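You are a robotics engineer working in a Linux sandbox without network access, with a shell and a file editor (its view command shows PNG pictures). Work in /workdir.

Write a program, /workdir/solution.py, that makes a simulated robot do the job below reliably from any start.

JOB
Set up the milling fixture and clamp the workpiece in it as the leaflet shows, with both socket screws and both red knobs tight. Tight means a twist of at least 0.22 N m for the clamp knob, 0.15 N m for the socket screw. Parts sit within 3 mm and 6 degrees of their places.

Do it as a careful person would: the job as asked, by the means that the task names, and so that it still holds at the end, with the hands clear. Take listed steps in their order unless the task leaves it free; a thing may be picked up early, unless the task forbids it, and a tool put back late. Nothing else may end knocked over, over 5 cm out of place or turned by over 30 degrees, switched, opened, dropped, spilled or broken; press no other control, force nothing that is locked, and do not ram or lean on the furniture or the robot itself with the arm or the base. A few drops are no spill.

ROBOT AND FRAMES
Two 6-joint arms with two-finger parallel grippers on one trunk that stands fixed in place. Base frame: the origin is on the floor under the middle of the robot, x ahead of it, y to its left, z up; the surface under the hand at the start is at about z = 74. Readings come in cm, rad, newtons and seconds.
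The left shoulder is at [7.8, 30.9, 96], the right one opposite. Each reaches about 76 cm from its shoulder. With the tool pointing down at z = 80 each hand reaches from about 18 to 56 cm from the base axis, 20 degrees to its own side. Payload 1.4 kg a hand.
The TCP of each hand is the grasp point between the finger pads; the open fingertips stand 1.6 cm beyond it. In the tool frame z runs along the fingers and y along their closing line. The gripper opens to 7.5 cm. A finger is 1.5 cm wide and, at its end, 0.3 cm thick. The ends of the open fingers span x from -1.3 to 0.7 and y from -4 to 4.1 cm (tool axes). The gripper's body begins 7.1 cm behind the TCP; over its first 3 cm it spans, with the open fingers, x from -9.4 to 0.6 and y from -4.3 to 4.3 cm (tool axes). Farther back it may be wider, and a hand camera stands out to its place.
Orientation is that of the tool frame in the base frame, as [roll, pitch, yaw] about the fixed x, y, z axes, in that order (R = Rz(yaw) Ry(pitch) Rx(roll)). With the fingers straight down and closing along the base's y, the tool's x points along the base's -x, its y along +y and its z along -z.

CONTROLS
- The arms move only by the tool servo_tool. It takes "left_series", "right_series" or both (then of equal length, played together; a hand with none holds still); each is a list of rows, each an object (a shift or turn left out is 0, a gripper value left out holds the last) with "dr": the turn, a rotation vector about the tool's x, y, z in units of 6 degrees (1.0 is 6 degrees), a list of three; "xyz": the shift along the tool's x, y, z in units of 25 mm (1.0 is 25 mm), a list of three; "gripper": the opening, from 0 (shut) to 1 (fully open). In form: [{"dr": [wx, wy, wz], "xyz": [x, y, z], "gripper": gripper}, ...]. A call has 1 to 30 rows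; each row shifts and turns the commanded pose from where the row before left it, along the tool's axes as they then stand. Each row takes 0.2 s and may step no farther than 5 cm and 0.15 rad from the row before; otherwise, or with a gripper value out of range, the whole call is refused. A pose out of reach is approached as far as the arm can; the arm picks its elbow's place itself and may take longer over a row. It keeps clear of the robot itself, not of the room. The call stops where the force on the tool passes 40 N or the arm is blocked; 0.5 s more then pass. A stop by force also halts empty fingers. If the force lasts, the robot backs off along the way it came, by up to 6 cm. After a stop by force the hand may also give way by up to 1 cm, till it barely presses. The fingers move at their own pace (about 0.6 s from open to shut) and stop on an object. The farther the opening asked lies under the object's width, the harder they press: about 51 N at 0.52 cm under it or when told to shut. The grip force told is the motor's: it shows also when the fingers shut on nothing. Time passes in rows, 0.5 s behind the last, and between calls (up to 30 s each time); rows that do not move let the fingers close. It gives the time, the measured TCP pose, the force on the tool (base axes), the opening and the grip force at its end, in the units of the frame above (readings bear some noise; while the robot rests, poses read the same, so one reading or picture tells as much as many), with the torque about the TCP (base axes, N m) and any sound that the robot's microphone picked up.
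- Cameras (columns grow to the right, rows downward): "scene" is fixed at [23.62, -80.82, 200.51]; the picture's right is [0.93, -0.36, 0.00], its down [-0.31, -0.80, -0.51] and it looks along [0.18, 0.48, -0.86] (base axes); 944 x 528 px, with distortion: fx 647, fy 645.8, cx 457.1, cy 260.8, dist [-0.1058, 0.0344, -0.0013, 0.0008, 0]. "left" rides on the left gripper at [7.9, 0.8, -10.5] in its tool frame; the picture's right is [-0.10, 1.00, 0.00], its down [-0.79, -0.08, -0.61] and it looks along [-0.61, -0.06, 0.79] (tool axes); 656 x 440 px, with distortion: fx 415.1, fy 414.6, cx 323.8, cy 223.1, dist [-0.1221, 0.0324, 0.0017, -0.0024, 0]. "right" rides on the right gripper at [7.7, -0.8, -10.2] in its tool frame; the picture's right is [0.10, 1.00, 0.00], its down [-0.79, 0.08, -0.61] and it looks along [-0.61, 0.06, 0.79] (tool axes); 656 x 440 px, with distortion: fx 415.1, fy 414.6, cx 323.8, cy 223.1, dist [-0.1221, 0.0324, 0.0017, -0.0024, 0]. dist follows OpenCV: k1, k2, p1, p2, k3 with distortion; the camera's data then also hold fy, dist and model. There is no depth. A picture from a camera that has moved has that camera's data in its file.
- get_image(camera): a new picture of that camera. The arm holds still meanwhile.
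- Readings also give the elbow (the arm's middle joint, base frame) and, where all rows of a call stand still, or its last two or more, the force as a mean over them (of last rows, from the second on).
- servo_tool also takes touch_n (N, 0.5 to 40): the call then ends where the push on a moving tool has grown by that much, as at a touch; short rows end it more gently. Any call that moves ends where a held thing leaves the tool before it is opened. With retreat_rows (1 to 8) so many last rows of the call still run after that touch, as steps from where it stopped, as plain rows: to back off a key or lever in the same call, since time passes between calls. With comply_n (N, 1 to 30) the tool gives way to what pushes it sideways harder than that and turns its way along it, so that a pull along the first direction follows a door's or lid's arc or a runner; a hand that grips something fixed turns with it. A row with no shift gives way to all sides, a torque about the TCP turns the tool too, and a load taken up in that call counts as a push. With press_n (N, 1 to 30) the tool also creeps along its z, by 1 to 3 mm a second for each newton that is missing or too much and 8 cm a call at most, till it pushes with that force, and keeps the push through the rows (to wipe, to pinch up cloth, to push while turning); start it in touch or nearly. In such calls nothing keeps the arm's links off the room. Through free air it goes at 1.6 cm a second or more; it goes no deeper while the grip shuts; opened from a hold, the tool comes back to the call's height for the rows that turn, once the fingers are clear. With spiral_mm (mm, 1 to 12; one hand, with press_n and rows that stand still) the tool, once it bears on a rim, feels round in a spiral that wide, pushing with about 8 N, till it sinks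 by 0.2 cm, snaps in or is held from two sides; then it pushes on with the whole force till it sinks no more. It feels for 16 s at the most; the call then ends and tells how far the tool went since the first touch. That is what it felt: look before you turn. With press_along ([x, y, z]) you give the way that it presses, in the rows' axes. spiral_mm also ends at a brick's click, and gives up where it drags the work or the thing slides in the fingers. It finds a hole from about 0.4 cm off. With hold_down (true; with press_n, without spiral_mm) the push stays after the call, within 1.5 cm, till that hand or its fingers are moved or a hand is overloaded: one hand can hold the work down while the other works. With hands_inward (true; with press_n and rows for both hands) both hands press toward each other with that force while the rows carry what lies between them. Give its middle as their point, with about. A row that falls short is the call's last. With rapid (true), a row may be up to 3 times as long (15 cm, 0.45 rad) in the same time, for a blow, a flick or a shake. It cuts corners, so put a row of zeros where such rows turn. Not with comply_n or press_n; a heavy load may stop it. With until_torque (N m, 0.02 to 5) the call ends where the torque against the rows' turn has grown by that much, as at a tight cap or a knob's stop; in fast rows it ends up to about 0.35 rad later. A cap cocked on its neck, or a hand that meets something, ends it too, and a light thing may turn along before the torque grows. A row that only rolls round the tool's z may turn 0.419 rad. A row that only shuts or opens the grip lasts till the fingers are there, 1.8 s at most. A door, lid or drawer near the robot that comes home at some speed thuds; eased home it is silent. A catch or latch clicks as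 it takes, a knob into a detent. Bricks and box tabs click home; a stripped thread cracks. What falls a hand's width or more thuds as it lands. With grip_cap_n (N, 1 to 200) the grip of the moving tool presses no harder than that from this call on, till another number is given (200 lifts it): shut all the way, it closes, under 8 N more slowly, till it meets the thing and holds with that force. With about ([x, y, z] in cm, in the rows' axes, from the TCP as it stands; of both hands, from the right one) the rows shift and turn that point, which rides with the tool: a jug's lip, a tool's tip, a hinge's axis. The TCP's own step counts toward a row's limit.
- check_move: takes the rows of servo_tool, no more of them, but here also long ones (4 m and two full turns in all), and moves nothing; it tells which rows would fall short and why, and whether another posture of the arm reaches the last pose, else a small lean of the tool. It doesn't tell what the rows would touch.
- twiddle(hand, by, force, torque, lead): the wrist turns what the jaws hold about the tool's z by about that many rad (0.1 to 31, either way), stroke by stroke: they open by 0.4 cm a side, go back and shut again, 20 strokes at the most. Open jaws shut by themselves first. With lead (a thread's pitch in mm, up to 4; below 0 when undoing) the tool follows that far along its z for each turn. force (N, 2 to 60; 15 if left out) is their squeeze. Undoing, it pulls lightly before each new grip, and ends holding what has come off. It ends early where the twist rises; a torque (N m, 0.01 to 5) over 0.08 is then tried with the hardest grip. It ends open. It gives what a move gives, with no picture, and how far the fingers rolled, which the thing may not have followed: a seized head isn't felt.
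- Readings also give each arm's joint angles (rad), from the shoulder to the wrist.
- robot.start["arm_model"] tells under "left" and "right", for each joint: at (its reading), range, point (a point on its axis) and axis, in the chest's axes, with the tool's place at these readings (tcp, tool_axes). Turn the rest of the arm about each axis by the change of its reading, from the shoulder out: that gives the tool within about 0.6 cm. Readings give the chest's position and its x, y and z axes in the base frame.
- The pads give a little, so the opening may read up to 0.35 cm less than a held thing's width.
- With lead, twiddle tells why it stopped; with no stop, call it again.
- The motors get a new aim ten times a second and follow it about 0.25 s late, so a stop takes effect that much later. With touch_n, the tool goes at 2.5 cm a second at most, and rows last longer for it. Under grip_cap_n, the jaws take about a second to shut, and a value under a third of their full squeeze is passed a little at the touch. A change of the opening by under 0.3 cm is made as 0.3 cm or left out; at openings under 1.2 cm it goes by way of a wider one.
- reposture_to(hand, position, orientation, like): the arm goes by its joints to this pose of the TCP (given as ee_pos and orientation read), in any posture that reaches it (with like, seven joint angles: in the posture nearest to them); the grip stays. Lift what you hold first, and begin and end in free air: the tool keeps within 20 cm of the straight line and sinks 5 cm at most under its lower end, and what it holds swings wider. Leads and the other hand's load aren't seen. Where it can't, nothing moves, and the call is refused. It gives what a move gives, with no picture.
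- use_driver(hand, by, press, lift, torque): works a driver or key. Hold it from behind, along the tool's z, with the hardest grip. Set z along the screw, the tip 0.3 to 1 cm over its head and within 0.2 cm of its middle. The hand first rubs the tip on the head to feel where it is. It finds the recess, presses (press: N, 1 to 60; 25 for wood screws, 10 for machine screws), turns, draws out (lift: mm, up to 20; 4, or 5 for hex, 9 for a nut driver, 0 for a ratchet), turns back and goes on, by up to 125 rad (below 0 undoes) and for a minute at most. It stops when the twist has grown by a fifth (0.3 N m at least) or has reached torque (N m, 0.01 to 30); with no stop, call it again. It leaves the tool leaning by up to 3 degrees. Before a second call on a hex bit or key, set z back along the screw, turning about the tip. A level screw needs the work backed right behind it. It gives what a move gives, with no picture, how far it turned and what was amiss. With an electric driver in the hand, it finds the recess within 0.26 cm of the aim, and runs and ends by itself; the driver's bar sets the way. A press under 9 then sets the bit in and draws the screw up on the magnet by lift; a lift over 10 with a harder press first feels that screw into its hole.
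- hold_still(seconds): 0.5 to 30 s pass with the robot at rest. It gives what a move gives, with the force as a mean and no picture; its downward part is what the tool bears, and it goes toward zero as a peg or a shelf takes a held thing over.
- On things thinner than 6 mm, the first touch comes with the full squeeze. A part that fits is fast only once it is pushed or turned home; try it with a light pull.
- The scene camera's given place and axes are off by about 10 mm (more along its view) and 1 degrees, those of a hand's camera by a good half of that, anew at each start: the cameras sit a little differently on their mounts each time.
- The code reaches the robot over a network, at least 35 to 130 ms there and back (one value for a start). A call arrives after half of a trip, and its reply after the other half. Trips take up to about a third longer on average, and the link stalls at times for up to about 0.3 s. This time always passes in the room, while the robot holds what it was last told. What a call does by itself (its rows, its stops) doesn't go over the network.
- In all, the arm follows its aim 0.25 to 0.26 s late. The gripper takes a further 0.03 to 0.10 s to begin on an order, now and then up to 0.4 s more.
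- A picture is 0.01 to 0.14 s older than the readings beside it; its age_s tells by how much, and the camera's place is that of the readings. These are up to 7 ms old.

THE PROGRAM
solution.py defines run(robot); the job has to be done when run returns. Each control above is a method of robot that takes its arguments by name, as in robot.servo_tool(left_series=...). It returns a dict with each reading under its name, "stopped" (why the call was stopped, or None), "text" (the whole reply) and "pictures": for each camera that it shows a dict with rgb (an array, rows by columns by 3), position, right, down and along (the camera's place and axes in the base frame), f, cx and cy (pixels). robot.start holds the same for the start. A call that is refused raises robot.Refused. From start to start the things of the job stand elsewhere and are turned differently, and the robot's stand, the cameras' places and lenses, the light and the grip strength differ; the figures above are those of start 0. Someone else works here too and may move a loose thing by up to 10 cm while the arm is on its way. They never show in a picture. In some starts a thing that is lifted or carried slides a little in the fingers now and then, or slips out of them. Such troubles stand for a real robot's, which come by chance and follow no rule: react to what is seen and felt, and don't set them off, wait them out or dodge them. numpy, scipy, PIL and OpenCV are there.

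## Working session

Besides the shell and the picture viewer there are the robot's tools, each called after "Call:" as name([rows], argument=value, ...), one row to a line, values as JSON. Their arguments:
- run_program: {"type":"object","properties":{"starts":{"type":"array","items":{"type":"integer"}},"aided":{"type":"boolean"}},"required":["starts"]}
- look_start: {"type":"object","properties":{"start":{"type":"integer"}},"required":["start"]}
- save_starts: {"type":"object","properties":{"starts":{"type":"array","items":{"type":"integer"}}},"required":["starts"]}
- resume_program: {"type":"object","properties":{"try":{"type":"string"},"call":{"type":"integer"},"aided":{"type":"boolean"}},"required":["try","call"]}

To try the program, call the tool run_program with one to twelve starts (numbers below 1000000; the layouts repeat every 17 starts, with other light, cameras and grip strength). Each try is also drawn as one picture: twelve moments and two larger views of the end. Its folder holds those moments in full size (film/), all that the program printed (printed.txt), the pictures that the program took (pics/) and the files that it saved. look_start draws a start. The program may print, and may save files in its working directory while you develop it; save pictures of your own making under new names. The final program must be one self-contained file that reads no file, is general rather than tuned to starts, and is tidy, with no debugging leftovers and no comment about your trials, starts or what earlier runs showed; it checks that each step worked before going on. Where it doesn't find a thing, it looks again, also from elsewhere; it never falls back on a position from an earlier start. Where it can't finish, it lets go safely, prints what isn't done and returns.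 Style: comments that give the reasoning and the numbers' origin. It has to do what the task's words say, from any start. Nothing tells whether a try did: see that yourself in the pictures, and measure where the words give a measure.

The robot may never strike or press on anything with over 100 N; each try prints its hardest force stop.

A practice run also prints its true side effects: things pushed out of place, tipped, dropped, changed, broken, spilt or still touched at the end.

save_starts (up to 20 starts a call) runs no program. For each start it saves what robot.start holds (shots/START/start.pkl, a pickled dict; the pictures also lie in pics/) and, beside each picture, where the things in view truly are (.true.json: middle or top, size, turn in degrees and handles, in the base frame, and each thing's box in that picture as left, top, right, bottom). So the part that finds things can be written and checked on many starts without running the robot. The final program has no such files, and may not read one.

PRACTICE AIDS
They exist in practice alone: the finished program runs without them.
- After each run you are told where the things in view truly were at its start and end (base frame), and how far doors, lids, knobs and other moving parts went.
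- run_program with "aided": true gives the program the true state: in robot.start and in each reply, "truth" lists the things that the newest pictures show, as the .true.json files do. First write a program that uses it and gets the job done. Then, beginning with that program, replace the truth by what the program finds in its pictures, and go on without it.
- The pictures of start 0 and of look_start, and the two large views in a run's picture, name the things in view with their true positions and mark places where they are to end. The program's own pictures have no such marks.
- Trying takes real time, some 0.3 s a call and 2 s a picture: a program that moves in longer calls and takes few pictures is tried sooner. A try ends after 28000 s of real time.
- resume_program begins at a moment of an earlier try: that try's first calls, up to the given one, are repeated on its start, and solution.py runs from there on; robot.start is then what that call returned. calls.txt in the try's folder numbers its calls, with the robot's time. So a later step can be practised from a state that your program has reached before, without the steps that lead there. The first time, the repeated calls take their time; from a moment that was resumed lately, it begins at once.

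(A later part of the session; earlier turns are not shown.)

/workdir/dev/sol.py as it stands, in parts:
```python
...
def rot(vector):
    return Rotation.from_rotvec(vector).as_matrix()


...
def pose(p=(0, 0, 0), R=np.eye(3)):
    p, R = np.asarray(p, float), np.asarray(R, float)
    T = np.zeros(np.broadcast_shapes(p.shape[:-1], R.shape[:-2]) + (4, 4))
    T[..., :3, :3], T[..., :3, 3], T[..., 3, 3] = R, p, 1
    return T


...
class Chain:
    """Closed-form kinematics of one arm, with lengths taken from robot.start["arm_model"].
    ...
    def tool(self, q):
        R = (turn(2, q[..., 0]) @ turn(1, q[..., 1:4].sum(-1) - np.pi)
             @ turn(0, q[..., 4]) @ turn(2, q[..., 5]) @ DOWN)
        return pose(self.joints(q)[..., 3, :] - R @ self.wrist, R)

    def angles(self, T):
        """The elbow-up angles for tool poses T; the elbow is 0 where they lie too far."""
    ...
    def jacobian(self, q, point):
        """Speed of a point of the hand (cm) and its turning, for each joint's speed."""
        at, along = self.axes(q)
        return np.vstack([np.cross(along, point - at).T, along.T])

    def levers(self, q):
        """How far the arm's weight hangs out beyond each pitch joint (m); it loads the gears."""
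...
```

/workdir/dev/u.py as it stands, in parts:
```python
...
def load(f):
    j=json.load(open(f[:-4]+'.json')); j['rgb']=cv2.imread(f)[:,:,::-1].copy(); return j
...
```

```bash
cd /workdir; cat > dev/an2.py <<'EOF'
from sol import *
import pickle
np.set_printoptions(precision=2, suppress=True, linewidth=200)
for s in (0,9):
  m,chest,log=pickle.load(open(f'runs/009_start{s}/log.pkl','rb'))
  for h in ('right','left'):
    ch=Chain(m[h],np.array(chest));L=[l for l in log if l['h']==h]
    q,d,qc,qm=[np.array([l[k] for l in L]) for k in('q','d','qc','qm')]
    lev=ch.levers(q);e=1000*(qc-qm)
    tau=np.array([ch.jacobian(l['qm'],ch.tool(l['qm'])[:3,3]).T@np.r_[np.array(l['F'])/100,l['M']] for l in L])
    print(s,h)
    for j in range(6):
        A=np.c_[np.ones(len(q)),lev[:,j],d[:,j],d[:,j]*np.abs(lev[:,j])]
        x=np.linalg.lstsq(A,e[:,j],rcond=None)[0]
        B=np.c_[e[:,j]/1000,np.ones(len(q)),lev[:,j]];y=np.linalg.lstsq(B,tau[:,j],rcond=None)[0]
        print('  ',j,x,'sd %.1f'%np.std(A@x-e[:,j]),' tau',y,'sd %.3f'%np.std(B@y-tau[:,j]))
EOF
python3 dev/an2.py
```

```text
0 right
   0 [-1.2   0.    5.95  0.  ] sd 1.9  tau [-15.47  -0.01   0.  ] sd 0.234
   1 [-4.13 -8.88  5.21 55.17] sd 3.4  tau [-1.08 -0.18  0.54] sd 0.402
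   2 [ 17.67 -61.43  10.09  32.76] sd 5.9  tau [-26.32   0.53  -1.63] sd 0.350
   3 [ -2.12 -12.15  18.59  70.49] sd 4.7  tau [ 0.41 -0.06 -0.01] sd 0.459
   4 [ 0.   -3.1  16.11 12.83] sd 2.3  tau [-2.04  0.01  2.72] sd 0.100
   5 [ 1.8   0.   12.89  0.  ] sd 2.4  tau [-1.5  -0.01  0.  ] sd 0.050
0 left
   0 [-0.73  0.    7.    0.  ] sd 2.1  tau [-14.77  -0.07   0.  ] sd 0.249
   1 [-6.14  5.9   8.36 47.68] sd 4.0  tau [-0.19  0.25 -0.32] sd 0.306
   2 [-10.71  18.59  -9.26  93.78] sd 7.2  tau [-21.47   0.81  -3.22] sd 0.406
   3 [  1.86 -33.74  17.77  46.44] sd 5.5  tau [ 6.7   0.13 -2.64] sd 0.400
   4 [  0.6  -27.17  15.74  -4.48] sd 2.4  tau [-0.48 -0.03  2.13] sd 0.101
   5 [ 0.33  0.   13.96  0.  ] sd 2.3  tau [-0.78 -0.    0.  ] sd 0.052
9 right
   0 [1.01 0.   6.16 0.  ] sd 1.8  tau [-11.43   0.     0.  ] sd 0.214
   1 [ -0.58 -14.43   6.68  51.34] sd 3.1  tau [-0.26 -0.11  0.23] sd 0.350
   2 [  4.11 -11.58  -8.15  89.21] sd 5.5  tau [-27.93  -0.37   1.5 ] sd 0.405
   3 [ -1.73 -37.    22.08  57.86] sd 4.1  tau [-0.96 -0.08  0.91] sd 0.482
   4 [  0.45 -39.95  20.32 -37.67] sd 2.6  tau [-3.24  0.    1.56] sd 0.098
   5 [-1.57  0.   16.37  0.  ] sd 2.4  tau [-1.43 -0.01  0.  ] sd 0.059
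9 left
   0 [-1.47  0.    6.75  0.  ] sd 2.0  tau [-12.58   0.01   0.  ] sd 0.184
   1 [  4.3  -24.91  19.37  24.14] sd 5.5  tau [-1.84  0.11 -0.02] sd 0.364
   2 [-25.04  92.57  18.62 -15.79] sd 10.3  tau [-24.    -0.19   0.93] sd 0.482
   3 [  0.38 -76.54  22.89 -18.55] sd 7.1  tau [ 5.23  0.15 -1.67] sd 0.458
   4 [ -0.57 -35.33  20.6  -69.01] sd 2.2  tau [-1.35  0.02  1.07] sd 0.092
   5 [ 0.74  0.   15.39  0.  ] sd 2.5  tau [-2.06 -0.02  0.  ] sd 0.056
```

```bash
cd /workdir; cat > dev/an2.py <<'EOF'
from sol import *
import pickle
np.set_printoptions(precision=2, suppress=True, linewidth=200)
ALL=[]
for s in (0,9):
  m,chest,log=pickle.load(open(f'runs/009_start{s}/log.pkl','rb'))
  for h in ('right','left'):
    ch=Chain(m[h],np.array(chest));L=[l for l in log if l['h']==h]
    q,d,qc,qm=[np.array([l[k] for l in L]) for k in('q','d','qc','qm')]
    lev=np.abs(ch.levers(q))
    def res(v):
        c=ch.angles(pose(v[:3],rot(v[3:6]/100))@ch.tool(qc))
        return 1000*(c-qm)-d*(v[6:12]+v[12:18]*lev)+v[18:24]*ch.levers(q)
    r=least_squares(lambda v:np.r_[res(v).ravel()/2,v[12:18]/60,v[18:]/10],np.zeros(24),loss='soft_l1');v=r.x;e=res(v)
    ec=np.array([ch.jacobian(a,ch.tool(a)[:3,3])[:3]@b/100 for a,b in zip(q,e)])
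    print(s,h,v[:6],'d0',v[6:12].round(),'d1',v[12:18].round(),'sag',v[18:].round(),'sd',e.std(0),'mm',ec.std(0))
    ALL+=list(np.c_[q[:,2],d[:,1:4],e[:,1:4],ec])
ALL=np.array(ALL)
for a,b in ((0,.5),(.5,.8),(.8,1.2),(1.2,1.6),(1.6,3)):
    k=(ALL[:,0]>a)&(ALL[:,0]<b);print(a,b,k.sum(),ALL[k,4:].std(0))
for dd in itertools.product((-1,1),repeat=3):
    k=(ALL[:,1:4]==dd).all(1);print(dd,k.sum(),ALL[k,4:].mean(0),ALL[k,4:].std(0))
EOF
python3 dev/an2.py
```

```text
0 right [-0.34  0.13  0.13  0.07  0.32 -0.03] d0 [ 6.  5. 17. 19. 16. 13.] d1 [-0. 56.  8. 64. 23. -0.] sag [-0. 17. -5.  1.  0.  0.] sd [1.92 3.65 5.85 4.51 2.43 2.41] mm [0.98 0.69 1.18]
0 left [-0.47 -0.07  0.07 -0.08  0.36  0.03] d0 [ 7. 12.  2. 18. 16. 14.] d1 [ -0.  39.  55.  50. -20.  -0.] sag [-0. 13. -5. 18. -0.  0.] sd [2.06 3.4  6.12 4.83 2.4  2.44] mm [1.03 0.76 1.5 ]
9 right [-0.25 -0.15  0.06 -0.09  0.24  0.03] d0 [ 6.  7. -7. 22. 20. 16.] d1 [  0.  50.  88.  42. -11.  -0.] sag [ 0. 12.  3. 10. -0.  0.] sd [1.77 3.13 5.47 3.94 2.68 2.5 ] mm [0.97 0.65 1.2 ]
9 left [ 0.09  0.12 -0.06  0.09 -0.01  0.11] d0 [ 7. 12.  4. 22. 20. 15.] d1 [  0.  40.  44.   4. -31.   0.] sag [-0.  9. 11. 42.  2.  0.] sd [2.02 5.41 9.65 6.75 2.26 2.62] mm [1.09 0.78 1.62]
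0 0.5 4 [11.72 23.1  10.43  1.55  0.84  2.89]
0.5 0.8 26 [4.01 9.4  6.21 1.32 0.69 1.65]
0.8 1.2 50 [4.   6.53 5.34 1.01 0.68 1.47]
1.2 1.6 56 [3.21 5.94 4.37 0.93 0.78 1.02]
1.6 3 64 [3.14 4.24 4.06 0.8  0.66 1.03]
(-1, -1, -1) 30 [ 0.26  2.77  0.93 -0.86 -0.16 -1.01] [4.33 8.53 6.36 1.21 0.67 1.83]
(-1, -1, 1) 22 [-1.26  2.61 -2.29 -0.1   0.1  -0.24] [3.76 4.71 3.69 0.91 0.56 1.24]
(-1, 1, -1) 30 [-0.37  0.78 -1.21  0.12  0.08 -0.02] [3.14 3.67 3.86 0.6  0.56 1.09]
(-1, 1, 1) 20 [ 0.21  0.45 -1.65  0.28 -0.1  -0.06] [3.27 3.93 4.41 0.83 0.38 0.94]
(1, -1, -1) 20 [-1.02  0.46 -0.21 -0.19 -0.31  0.24] [3.8  7.2  4.55 1.02 0.7  0.77]
(1, -1, 1) 28 [ 1.   -2.34  0.7   0.51  0.47  0.22] [ 5.85 10.47  6.39  0.69  0.79  1.04]
(1, 1, -1) 34 [-0.82  0.34 -0.05 -0.09 -0.12  0.33] [2.76 4.98 4.85 0.81 0.74 1.44]
(1, 1, 1) 16 [ 0.14 -3.57  1.3   0.41  0.25  0.89] [3.74 6.76 4.18 1.37 0.98 1.64]
```

```bash
cd /workdir && ls -la && cat dev/build.sh && cat dev/src/00_head.py && cat dev/src/10_chain.py
```

```text
total 52
drwxr-xr-x  9 agent agent 4096 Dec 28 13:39 .
drwxr-xr-x 22 root  root  4096 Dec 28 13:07 ..
drwxr-xr-x  2 agent agent 4096 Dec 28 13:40 __pycache__
drwxr-xr-x  3 agent agent 4096 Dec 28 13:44 dev
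drwxr-xr-x  2 agent agent 4096 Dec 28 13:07 pics
drwxr-xr-x 15 agent agent 4096 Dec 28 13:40 runs
drwxr-xr-x 19 agent agent 4096 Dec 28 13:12 shots
-rw-r--r--  1 agent agent 9339 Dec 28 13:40 solution.py
drwxr-xr-x  3 agent agent 4096 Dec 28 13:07 start0
drwxr-xr-x  2 agent agent 4096 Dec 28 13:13 v
#!/bin/bash
cd /workdir; cat dev/src/*.py "$@" > solution.py; cat dev/src/*.py > dev/sol.py; python3 -m py_compile solution.py
"""Set up the milling fixture and clamp the workpiece, in the leaflet's order."""
import itertools

import cv2
import numpy as np
from scipy.optimize import least_squares
from scipy.spatial.transform import Rotation

cv2.setNumThreads(1)
EX, EY, EZ = np.eye(3)
DOWN = np.diag([-1., 1., -1.])      # fingers down, closing along y, camera toward the robot
rad = np.radians


class Trouble(Exception):
    """A step didn't work; the message says which."""


# --------------------------------------------------------------------------- poses
# A pose is a 4 x 4 matrix; most helpers also take stacks of them.

def turn(axis, angle):
    """Rotation matrices about coordinate axis 0, 1 or 2."""
    angle = np.asarray(angle, float)
    i, j = (axis + 1) % 3, (axis + 2) % 3
    R = np.zeros(angle.shape + (3, 3))
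    R[..., axis, axis] = 1
    R[..., i, i] = R[..., j, j] = np.cos(angle)
    R[..., j, i] = np.sin(angle)
    R[..., i, j] = -np.sin(angle)
    return R


def rot(vector):
    return Rotation.from_rotvec(vector).as_matrix()


def rotvec(R):
    return Rotation.from_matrix(R).as_rotvec()


def pose(p=(0, 0, 0), R=np.eye(3)):
    p, R = np.asarray(p, float), np.asarray(R, float)
    T = np.zeros(np.broadcast_shapes(p.shape[:-1], R.shape[:-2]) + (4, 4))
    T[..., :3, :3], T[..., :3, 3], T[..., 3, 3] = R, p, 1
    return T


def inv(T):
    R = np.swapaxes(T[..., :3, :3], -1, -2)
    return pose(-(R @ T[..., :3, 3:])[..., 0], R)


def apply(T, X):
    """Points X (n x 3) carried by the pose or poses T."""
    return np.asarray(X, float) @ np.swapaxes(T[..., :3, :3], -1, -2) + T[..., None, :3, 3]


def shifted(T, d):
    return pose(T[..., :3, 3] + d, T[..., :3, :3])


def nudged(T, v):
    """T shifted by v[:3] and turned about its own origin by v[3:], in the outer axes."""
    return pose(T[:3, 3] + v[:3], rot(v[3:]) @ T[:3, :3])


def gap(A, B):
    """The nudge that takes B to A."""
    turned = A[..., :3, :3] @ np.swapaxes(B[..., :3, :3], -1, -2)
    return np.concatenate([A[..., :3, 3] - B[..., :3, 3], rotvec(turned)], -1)


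def about(point, R):
    """The motion that turns by R about a point."""
    return pose(point - R @ point, R)


def norm(v):
    return np.linalg.norm(v, axis=-1)


def unit(v):
    v = np.asarray(v, float)
    return v / np.maximum(norm(v), 1e-12)[..., None]


def wrap(angle, period=2 * np.pi):
    return (angle + period / 2) % period - period / 2


def attitude(heading, tilt, roll=0.):
    """Tool axes: fingers down, rolled, then tipped forward along a heading (rad)."""
    return turn(2, heading) @ turn(1, -np.asarray(tilt)) @ turn(2, roll) @ DOWN


# --------------------------------------------------------------------------- arm geometry

class Chain:
    """Closed-form kinematics of one arm, with lengths taken from robot.start["arm_model"].

    The angles used here are the same for both arms: heading, three pitches in the arm's
    plane, a swing out of that plane and the roll. The last two axes meet in one point.
    """

    def __init__(self, model, chest):
        real = [i for i, a in enumerate(model["axis"]) if norm(np.array(a)) > .5]
        point = np.array(model["point"])[real] + chest
        axis = unit(np.array(model["axis"])[real])
        tool = pose(model["tcp"] + chest, rot(rotvec(np.array(model["tool_axes"]).T)))
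        self.base = np.r_[point[0, :2], point[1, 2]]
        wrist = point[4] + axis[4] * ((point[5] - point[4]) @ axis[4])
        self.lengths = norm(np.diff([self.base, *point[1:4], wrist], axis=0))
        self.wrist = apply(inv(tool), [wrist])[0]
        now = self.angles(tool)
        sign = np.sign((self.axes(now)[1] * axis).sum(1))
        ends = now[:, None] + sign[:, None] * (np.array(model["range"])[real]
                                               - np.array(model["at"])[real, None])
        self.low, self.high = ends.min(1), ends.max(1)
        self.low[2] = .12       # the elbow stays bent: stretched, a pose no longer fixes its angle

    def joints(self, q):
        """Shoulder, elbow, wrist-pitch and wrist points for the angles q (... x 6)."""
        lean = np.cumsum(q[..., 1:4], -1)
        zero = np.zeros(q.shape[:-1] + (1,))
        out = self.lengths[0] + np.concatenate([zero, np.cumsum(self.lengths[1:] * np.sin(lean), -1)], -1)
        up = np.concatenate([zero, np.cumsum(self.lengths[1:] * np.cos(lean), -1)], -1)
        return self.base + np.stack([out * np.cos(q[..., :1]), out * np.sin(q[..., :1]), up], -1)

    def tool(self, q):
        R = (turn(2, q[..., 0]) @ turn(1, q[..., 1:4].sum(-1) - np.pi)
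             @ turn(0, q[..., 4]) @ turn(2, q[..., 5]) @ DOWN)
        return pose(self.joints(q)[..., 3, :] - R @ self.wrist, R)

    def angles(self, T):
        """The elbow-up angles for tool poses T; the elbow is 0 where they lie too far."""
        offset, upper, fore, last = self.lengths
        w = apply(T, [self.wrist])[..., 0, :] - self.base
        heading = np.arctan2(w[..., 1], w[..., 0])
        M = turn(2, -heading) @ T[..., :3, :3] @ DOWN
        pitch = np.arctan2(M[..., 0, 2], M[..., 2, 2])
        out = norm(w[..., :2]) - offset + last * np.sin(pitch)
        up = w[..., 2] + last * np.cos(pitch)
        elbow = np.arccos(np.clip((out ** 2 + up ** 2 - upper ** 2 - fore ** 2) / (2 * upper * fore), -1, 1))
        shoulder = np.arctan2(out, up) - np.arctan2(fore * np.sin(elbow), upper + fore * np.cos(elbow))
        return np.stack([heading, shoulder, elbow, pitch + np.pi - shoulder - elbow,
                         np.arcsin(np.clip(-M[..., 1, 2], -1, 1)),
                         np.arctan2(M[..., 1, 0], M[..., 1, 1])], -1)

    def slack(self, q):
        """How far the joint nearest to its end still is from it (rad)."""
        return np.minimum(q - self.low, self.high - q).min(-1)

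    def axes(self, q):
        """A point on each joint's axis, and its direction."""
        P = self.joints(q)
        plane = turn(2, q[0]) @ turn(1, q[1:4].sum() - np.pi)
        return (np.array([self.base, P[0], P[1], P[2], P[3], P[3]]),
                np.array([EZ, plane[:, 1], plane[:, 1], plane[:, 1], plane[:, 0],
                          (plane @ turn(0, q[4]))[:, 2]]))

    def jacobian(self, q, point):
        """Speed of a point of the hand (cm) and its turning, for each joint's speed."""
        at, along = self.axes(q)
        return np.vstack([np.cross(along, point - at).T, along.T])

    def levers(self, q):
        """How far the arm's weight hangs out beyond each pitch joint (m); it loads the gears."""
        lean = np.cumsum(q[..., 1:4], -1)
        reach = self.lengths[1:] * np.sin(lean) / 100
        hand = reach[..., 2] * (1 + 1.3 * np.cos(q[..., 4]))
        zero = 0 * hand
        return np.stack([zero, 1.4 * reach[..., 0] + reach[..., 1] + .6 * hand,
                         reach[..., 1] + .6 * hand, .6 * hand,
                         .06 * np.sin(q[..., 4]) * np.cos(lean[..., 2]), zero], -1)
```

```bash
cd /workdir && cat dev/e1.py && cat dev/u.py && cat dev/pl.py && cat dev/pose.py
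```

```text
import pickle
np.set_printoptions(precision=2, suppress=True, linewidth=200)
def run(robot):
    rng=np.random.default_rng(3); log=[]
    D=np.array([7,28,16,23,18,17])*1e-3
    for h,sg in (('right',-1),('left',1)):
        ch=Chain(robot.start['arm_model'][h],np.array(robot.start['chest position']))
        rd=lambda r:pose(r[h+'_ee_pos'],Rotation.from_euler('xyz',r[h+'_orientation']).as_matrix())
        cmd=rd(robot.start)
        print(ch.lengths,ch.wrist,ch.low,ch.high,gap(ch.tool(ch.angles(cmd)),cmd))
        def follow(qs,**k):
            nonlocal cmd
            rows=[]
            qq=[ch.angles(cmd)]
            for q in qs: qq+=line(qq[-1],q)
            for q in qq[1:]:
                T=ch.tool(q);d=inv(cmd)@T;cmd=T
                rows.append({'xyz':(d[:3,3]/2.5).tolist(),'dr':(rotvec(d[:3,:3])/rad(6)).tolist()})
            for i in range(0,len(rows),30): r=robot.servo_tool(**{h+'_series':rows[i:i+30]},**k)
            if r['stopped'] or 'reach' in r['text']: print(r['stopped'],[l for l in r['text'].split('\n') if 'reach' in l])
            return r
        def line(q0,q1):
            n=1
            while True:
                qs=np.linspace(q0,q1,n+1);T=ch.tool(qs);g=gap(T[1:],T[:-1])
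                if norm(g[:,:3]).max()<4.5 and norm(g[:,3:]).max()<.14: return list(qs[1:])
                n+=1
        n=0
        while n<50:
            az=rng.uniform(-.5,.5);r_=rng.uniform(28,64)
            T=pose([6+r_*np.cos(az),sg*30+r_*np.sin(az),rng.uniform(89,93)],attitude(az+rng.uniform(-.8,.8),rng.uniform(-.3,.8),rng.uniform(-.7,.7)))
            q=ch.angles(T)
            if ch.slack(q)<.1 or T[1,3]*sg<18: continue
            d=rng.choice([-1,1],6)
            qb=q-d*(.025+D)
            path=line(ch.angles(cmd),qb)
            if ch.tool(np.array(path))[:,2,3].min()<86: continue
            r=follow(path+[qb]+[q+d*(D-.025*(1-k/5)) for k in range(6)]+[q+d*D]*(3 if n%2 else 1))
            log.append(dict(h=h,q=q,d=d,qc=q+d*D,qm=ch.angles(rd(r)),F=r[h+'_ft_force'],M=r[h+'_wrist_torque'],n=n))
            if n%10==9:
                r=robot.hold_still(seconds=3);log[-1]['F2']=r[h+'_ft_force'];log[-1]['M2']=r[h+'_wrist_torque'];log[-1]['qm2']=ch.angles(rd(r))
            n+=1
        follow(line(ch.angles(cmd),ch.angles(pose([28,sg*42,97],attitude(0,.2)))))
    pickle.dump((robot.start['arm_model'],robot.start['chest position'],log),open('log.pkl','wb'))
import numpy as np, cv2, json, pickle, glob
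from scipy.spatial.transform import Rotation as Rot
from scipy.optimize import least_squares
np.set_printoptions(precision=2, suppress=True, linewidth=200)
def load(f):
    j=json.load(open(f[:-4]+'.json')); j['rgb']=cv2.imread(f)[:,:,::-1].copy(); return j
def KD(p): return np.array([[p['f'],0,p['cx']],[0,p['fy'],p['cy']],[0,0,1.]]),np.array(p['dist'],float)
def campose(p): return np.array(p['position'],float),Rot.from_matrix(np.array([p['right'],p['down'],p['along']]).T).as_matrix()
def proj(p,X,c=None,R=None):
    if c is None: c,R=campose(p)
    Y=(np.asarray(X,float).reshape(-1,3)-c)@R
    x=Y[:,0]/Y[:,2];y=Y[:,1]/Y[:,2];k1,k2,p1,p2,k3=p['dist'];r=x*x+y*y;g=1+k1*r+k2*r*r
    return np.c_[(x*g+2*p1*x*y+p2*(r+2*x*x))*p['f']+p['cx'],(y*g+p1*(r+2*y*y)+2*p2*x*y)*p['fy']+p['cy']]
def things(s,cam=None):
    T={}
    for f in glob.glob(f'shots/{s}/pics/000_{cam or "*"}.true.json'):
        for t in json.load(open(f))['things']: T[(t['name'],tuple(t['centre']))]=t
    return list(T.values())
def fixcam(s,cam='scene'):
    p=load(f'shots/{s}/pics/000_{cam}.png'); c,R=campose(p)
    T=[t for t in things(s,cam) if 'box' in t]
    X=np.array([t['centre'] for t in T]);U=np.array([[(t['box'][0]+t['box'][2])/2,(t['box'][1]+t['box'][3])/2] for t in T])
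    f=lambda v:np.r_[(proj(p,X,c+v[:3],Rot.from_rotvec(v[3:]).as_matrix()@R)-U).ravel(),v[:3]*.5,v[3:]*30]
    v=least_squares(f,np.zeros(6),loss='soft_l1').x
    return p,c+v[:3],Rot.from_rotvec(v[3:]).as_matrix()@R,v
def rect(p,c,R,z,x0,x1,y0,y1,k):
    xs=np.arange(x1,x0,-1/k);ys=np.arange(y1,y0,-1/k);Y,X=np.meshgrid(ys,xs)
    U=proj(p,np.c_[X.ravel(),Y.ravel(),np.full(X.size,z)],c,R).reshape(X.shape+(2,)).astype(np.float32)
    return cv2.remap(p['rgb'],U[...,0],U[...,1],cv2.INTER_CUBIC)
def grid(ims,n):
    ims=list(ims)
    while len(ims)%n: ims.append(ims[0]*0)
    return np.vstack([np.hstack(ims[i:i+n]) for i in range(0,len(ims),n)])
def save(f,im): cv2.imwrite(f,np.clip(im,0,255).astype(np.uint8)[:,:,::-1])
import sys; sys.path.insert(0,'/workdir/dev')
from u import *
import itertools
H=np.array([[0,10.8],[0,-10.8],[1.5,3.8],[-1.5,-3.8],[-1.5,3.8],[1.5,-3.8],[6.6,-5.7],[6.6,6.4],[6.6,2.8]])
def blobs(im):
    g=cv2.GaussianBlur(im.max(2),(0,0),.8).astype(np.float32)
    bg=cv2.morphologyEx(g,cv2.MORPH_CLOSE,np.ones((35,35),np.uint8))
    m=((g+6)<.5*(bg+6)).astype(np.uint8)
    n,L,S,C=cv2.connectedComponentsWithStats(m)
    return np.array([C[i] for i in range(1,n) if 12<S[i,4]<1200 and S[i,4]>.45*S[i,2]*S[i,3]]).reshape(-1,2)
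def rays(p,U,R):
    K,D=KD(p); x=cv2.undistortPoints(np.asarray(U,float).reshape(-1,1,2),K,D).reshape(-1,2)
    d=np.c_[x,np.ones(len(x))]; return (d/np.linalg.norm(d,axis=1)[:,None])@R.T
def coarse(p,C):
    c,R=campose(p);B=blobs(p['rgb']);X=np.c_[H,np.zeros(9)]+C
    if len(B)<5: return
    b=rays(p,B,R); m=X-c; m/=np.linalg.norm(m,axis=1)[:,None]
    best=(0,)
    for i in range(9):
        for j in range(len(B)):
            if m[i]@b[j]<np.cos(.2): continue
            for roll in (-.06,0,.06):
                Q=Rot.from_rotvec(m[i]*roll).as_matrix()@Rot.from_rotvec(np.cross(b[j],m[i])).as_matrix()
                d=np.linalg.norm((b@Q.T)[None]-m[:,None],axis=2)
                sc=np.exp(-(d.min(1)/.015)**2).sum()
                if sc>best[0]: best=(sc,Q,d)
    if best[0]<3: return
    _,Q,d=best; R=Q@R
    for th in (.03,.02,.01):
        ok=d.min(1)<th; U=B[d.argmin(1)[ok]]
        if ok.sum()<5: return
        v=least_squares(lambda v:np.r_[(proj(p,X[ok],c+v[:3],Rot.from_rotvec(v[3:]).as_matrix()@R)-U).ravel(),v[:3]*.3],np.zeros(6),loss='soft_l1').x
        c=c+v[:3];R=Rot.from_rotvec(v[3:]).as_matrix()@R
        b=rays(p,B,R); m=X-c; m/=np.linalg.norm(m,axis=1)[:,None]; d=np.linalg.norm(b[None]-m[:,None],axis=2)
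    return c,R
POL=np.array([[-.6,-.2,.8],[-.6,-.2,.8],[.6,.3,-.75],[.6,.3,-.75],[-.58]*3,[-.58]*3,[.58]*3])
def model(g):
    Hh=g[:18].reshape(9,2); r=g[18]; x0,x1,y0,y1=g[19:23]
    a=np.arange(24)*np.pi/12; X=[];T=[];P=[];I=[]
    for i in range(7):
        X.append(np.c_[Hh[i,0]+r*np.cos(a),Hh[i,1]+r*np.sin(a),0*a]);T.append(np.c_[-np.sin(a),np.cos(a),0*a]);P+= [POL[i]]*24;I+=[i]*24
    cs=np.array([[x0,y0,0],[x1,y0,0],[x1,y1,0],[x0,y1,0]])
    for k in range(4):
        t=np.linspace(.03,.97,30)[:,None];A,B=cs[k],cs[(k+1)%4]
        X.append(A+(B-A)*t);T.append(np.tile((B-A)/np.linalg.norm(B-A),(30,1)));P+=[[0,0,0]]*30;I+=[10+k]*30
    return np.vstack(X),np.vstack(T),np.array(P),np.array(I)
def search(p,img,X,T,P,c,R,reach):
    U=proj(p,X,c,R);t=proj(p,X+.01*T,c,R)-U;t/=np.linalg.norm(t,axis=1)[:,None];n=np.c_[t[:,1],-t[:,0]]
    s=np.arange(-reach-1,reach+1.01,.5);M=(U[:,None]+s[None,:,None]*n[:,None]).astype(np.float32)
    pr=sum(cv2.remap(img,M[...,0]+k*t[:,:1].astype(np.float32),M[...,1]+k*t[:,1:].astype(np.float32),cv2.INTER_LINEAR) for k in (-1,0,1))/3
    g=pr[:,2:]-pr[:,:-2]
    sc=np.where(np.abs(P).sum(1)[:,None]>0,np.einsum('ijk,ik->ij',g,P),np.linalg.norm(g,axis=2))
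    k=sc[:,1:-1].argmax(1)+1;i=np.arange(len(k));a,b,cc=sc[i,k-1],sc[i,k],sc[i,k+1]
    off=s[k+1]+.5*np.clip(.5*(a-cc)/np.minimum(a-2*b+cc,-1e-6),-1,1)
    ok=(b>4)&(b>=a)&(b>=cc)&(U[:,0]>5)&(U[:,0]<650)&(U[:,1]>5)&(U[:,1]<435)&((X-c)@R[:,2]>3)
    return U+off[:,None]*n,n,ok,b
def refine(p,C,c,R,g):
    img=cv2.GaussianBlur(p['rgb'].astype(np.float32),(0,0),.7)
    X,T,P,I=model(g);X=X+C
    T=T*np.sign(1)
    for reach in (5,3,2):
        U,n,ok,b=search(p,img,X,-T,-P,c,R,reach)
        f=lambda v:((proj(p,X[ok],c+v[:3],Rot.from_rotvec(v[3:]).as_matrix()@R)-U[ok])*n[ok]).sum(1)
        r=least_squares(f,np.zeros(6),loss='cauchy',f_scale=reach*.2);v=r.x
        c=c+v[:3];R=Rot.from_rotvec(v[3:]).as_matrix()@R
    return c,R,U,n,ok,r.fun
if __name__=='__main__':
    g=np.r_[H.ravel(),1.0,-5,9,-13,13]
    D=[]
    for s,C in ((0,[46.7,-5,76]),(1,[46.7,5,76]),(6,[51.7,-5,76])):
        C=np.array(C,float)
        m,chest,log=pickle.load(open(f'runs/006_start{s}/log.pkl','rb'))
        fs=[f for f in sorted(glob.glob(f'runs/006_start{s}/pics/*.png')) if '/000_' not in f]
        for f,l in zip(fs,log):
            if l['tag']=='grip': continue
            p=load(f); x=coarse(p,C)
            if x is None: continue
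            c,R,U,n,ok,res=refine(p,C,*x,g)
            D.append(dict(s=s,f=f,l=l,C=C,c=c,R=R,good=(np.abs(res)<.6).sum()))
        print(s,[d['good'] for d in D if d['s']==s].__len__(), np.array([d['good'] for d in D if d['s']==s]))
    pickle.dump(D,open('dev/D.pkl','wb'))
    ims=[]
    for d in D[::40][:6]:
        p=load(d['f']);im=p['rgb'].copy()
        for u in proj(p,model(g)[0]+d['C'],d['c'],d['R']): cv2.circle(im,tuple(np.round(u).astype(int)),0,(255,0,0),1)
        ims.append(im)
    save('v/a.png',grid(ims,3))
from pl import *
H[6]=[6.6,-5.8]
g=np.r_[H.ravel(),.86,-4.99,8.95,-12.96,12.96]
def fitpose(p,C,c,R):
    img=cv2.GaussianBlur(p['rgb'].astype(np.float32),(0,0),.7)
    X,T,P,I=model(g)
    for reach in (6,6,5,4,3,3,2,2,2):
        U,n,ok,b=search(p,img,X+C,T,P,c,R,reach)
        u0=proj(p,X+C,c,R); r=((u0-U)*n).sum(1)
        J=np.array([((proj(p,X+C,c+1e-4*e[:3],Rot.from_rotvec(1e-4*e[3:]).as_matrix()@R)-u0)*n).sum(1)/1e-4 for e in np.eye(6)]).T
        w=ok/(1+(r/(reach*.25))**2); A=J.T*w@J
        v=-np.linalg.solve(A+1e-3*np.eye(6),J.T@(w*r)); c=c+v[:3];R=Rot.from_rotvec(v[3:]).as_matrix()@R
    return c,R,A,((np.abs(r)<.5)&ok).sum(),ok.sum()
if __name__=='__main__':
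    D=pickle.load(open('dev/D.pkl','rb'))
    for d in D:
        p=load(d['f']); d['c'],d['R'],d['A'],d['good'],d['n']=fitpose(p,d['C'],*coarse(p,d['C']))
    print(np.array([d['good']/d['n'] for d in D]))
    pickle.dump(D,open('dev/D2.pkl','wb'))
```

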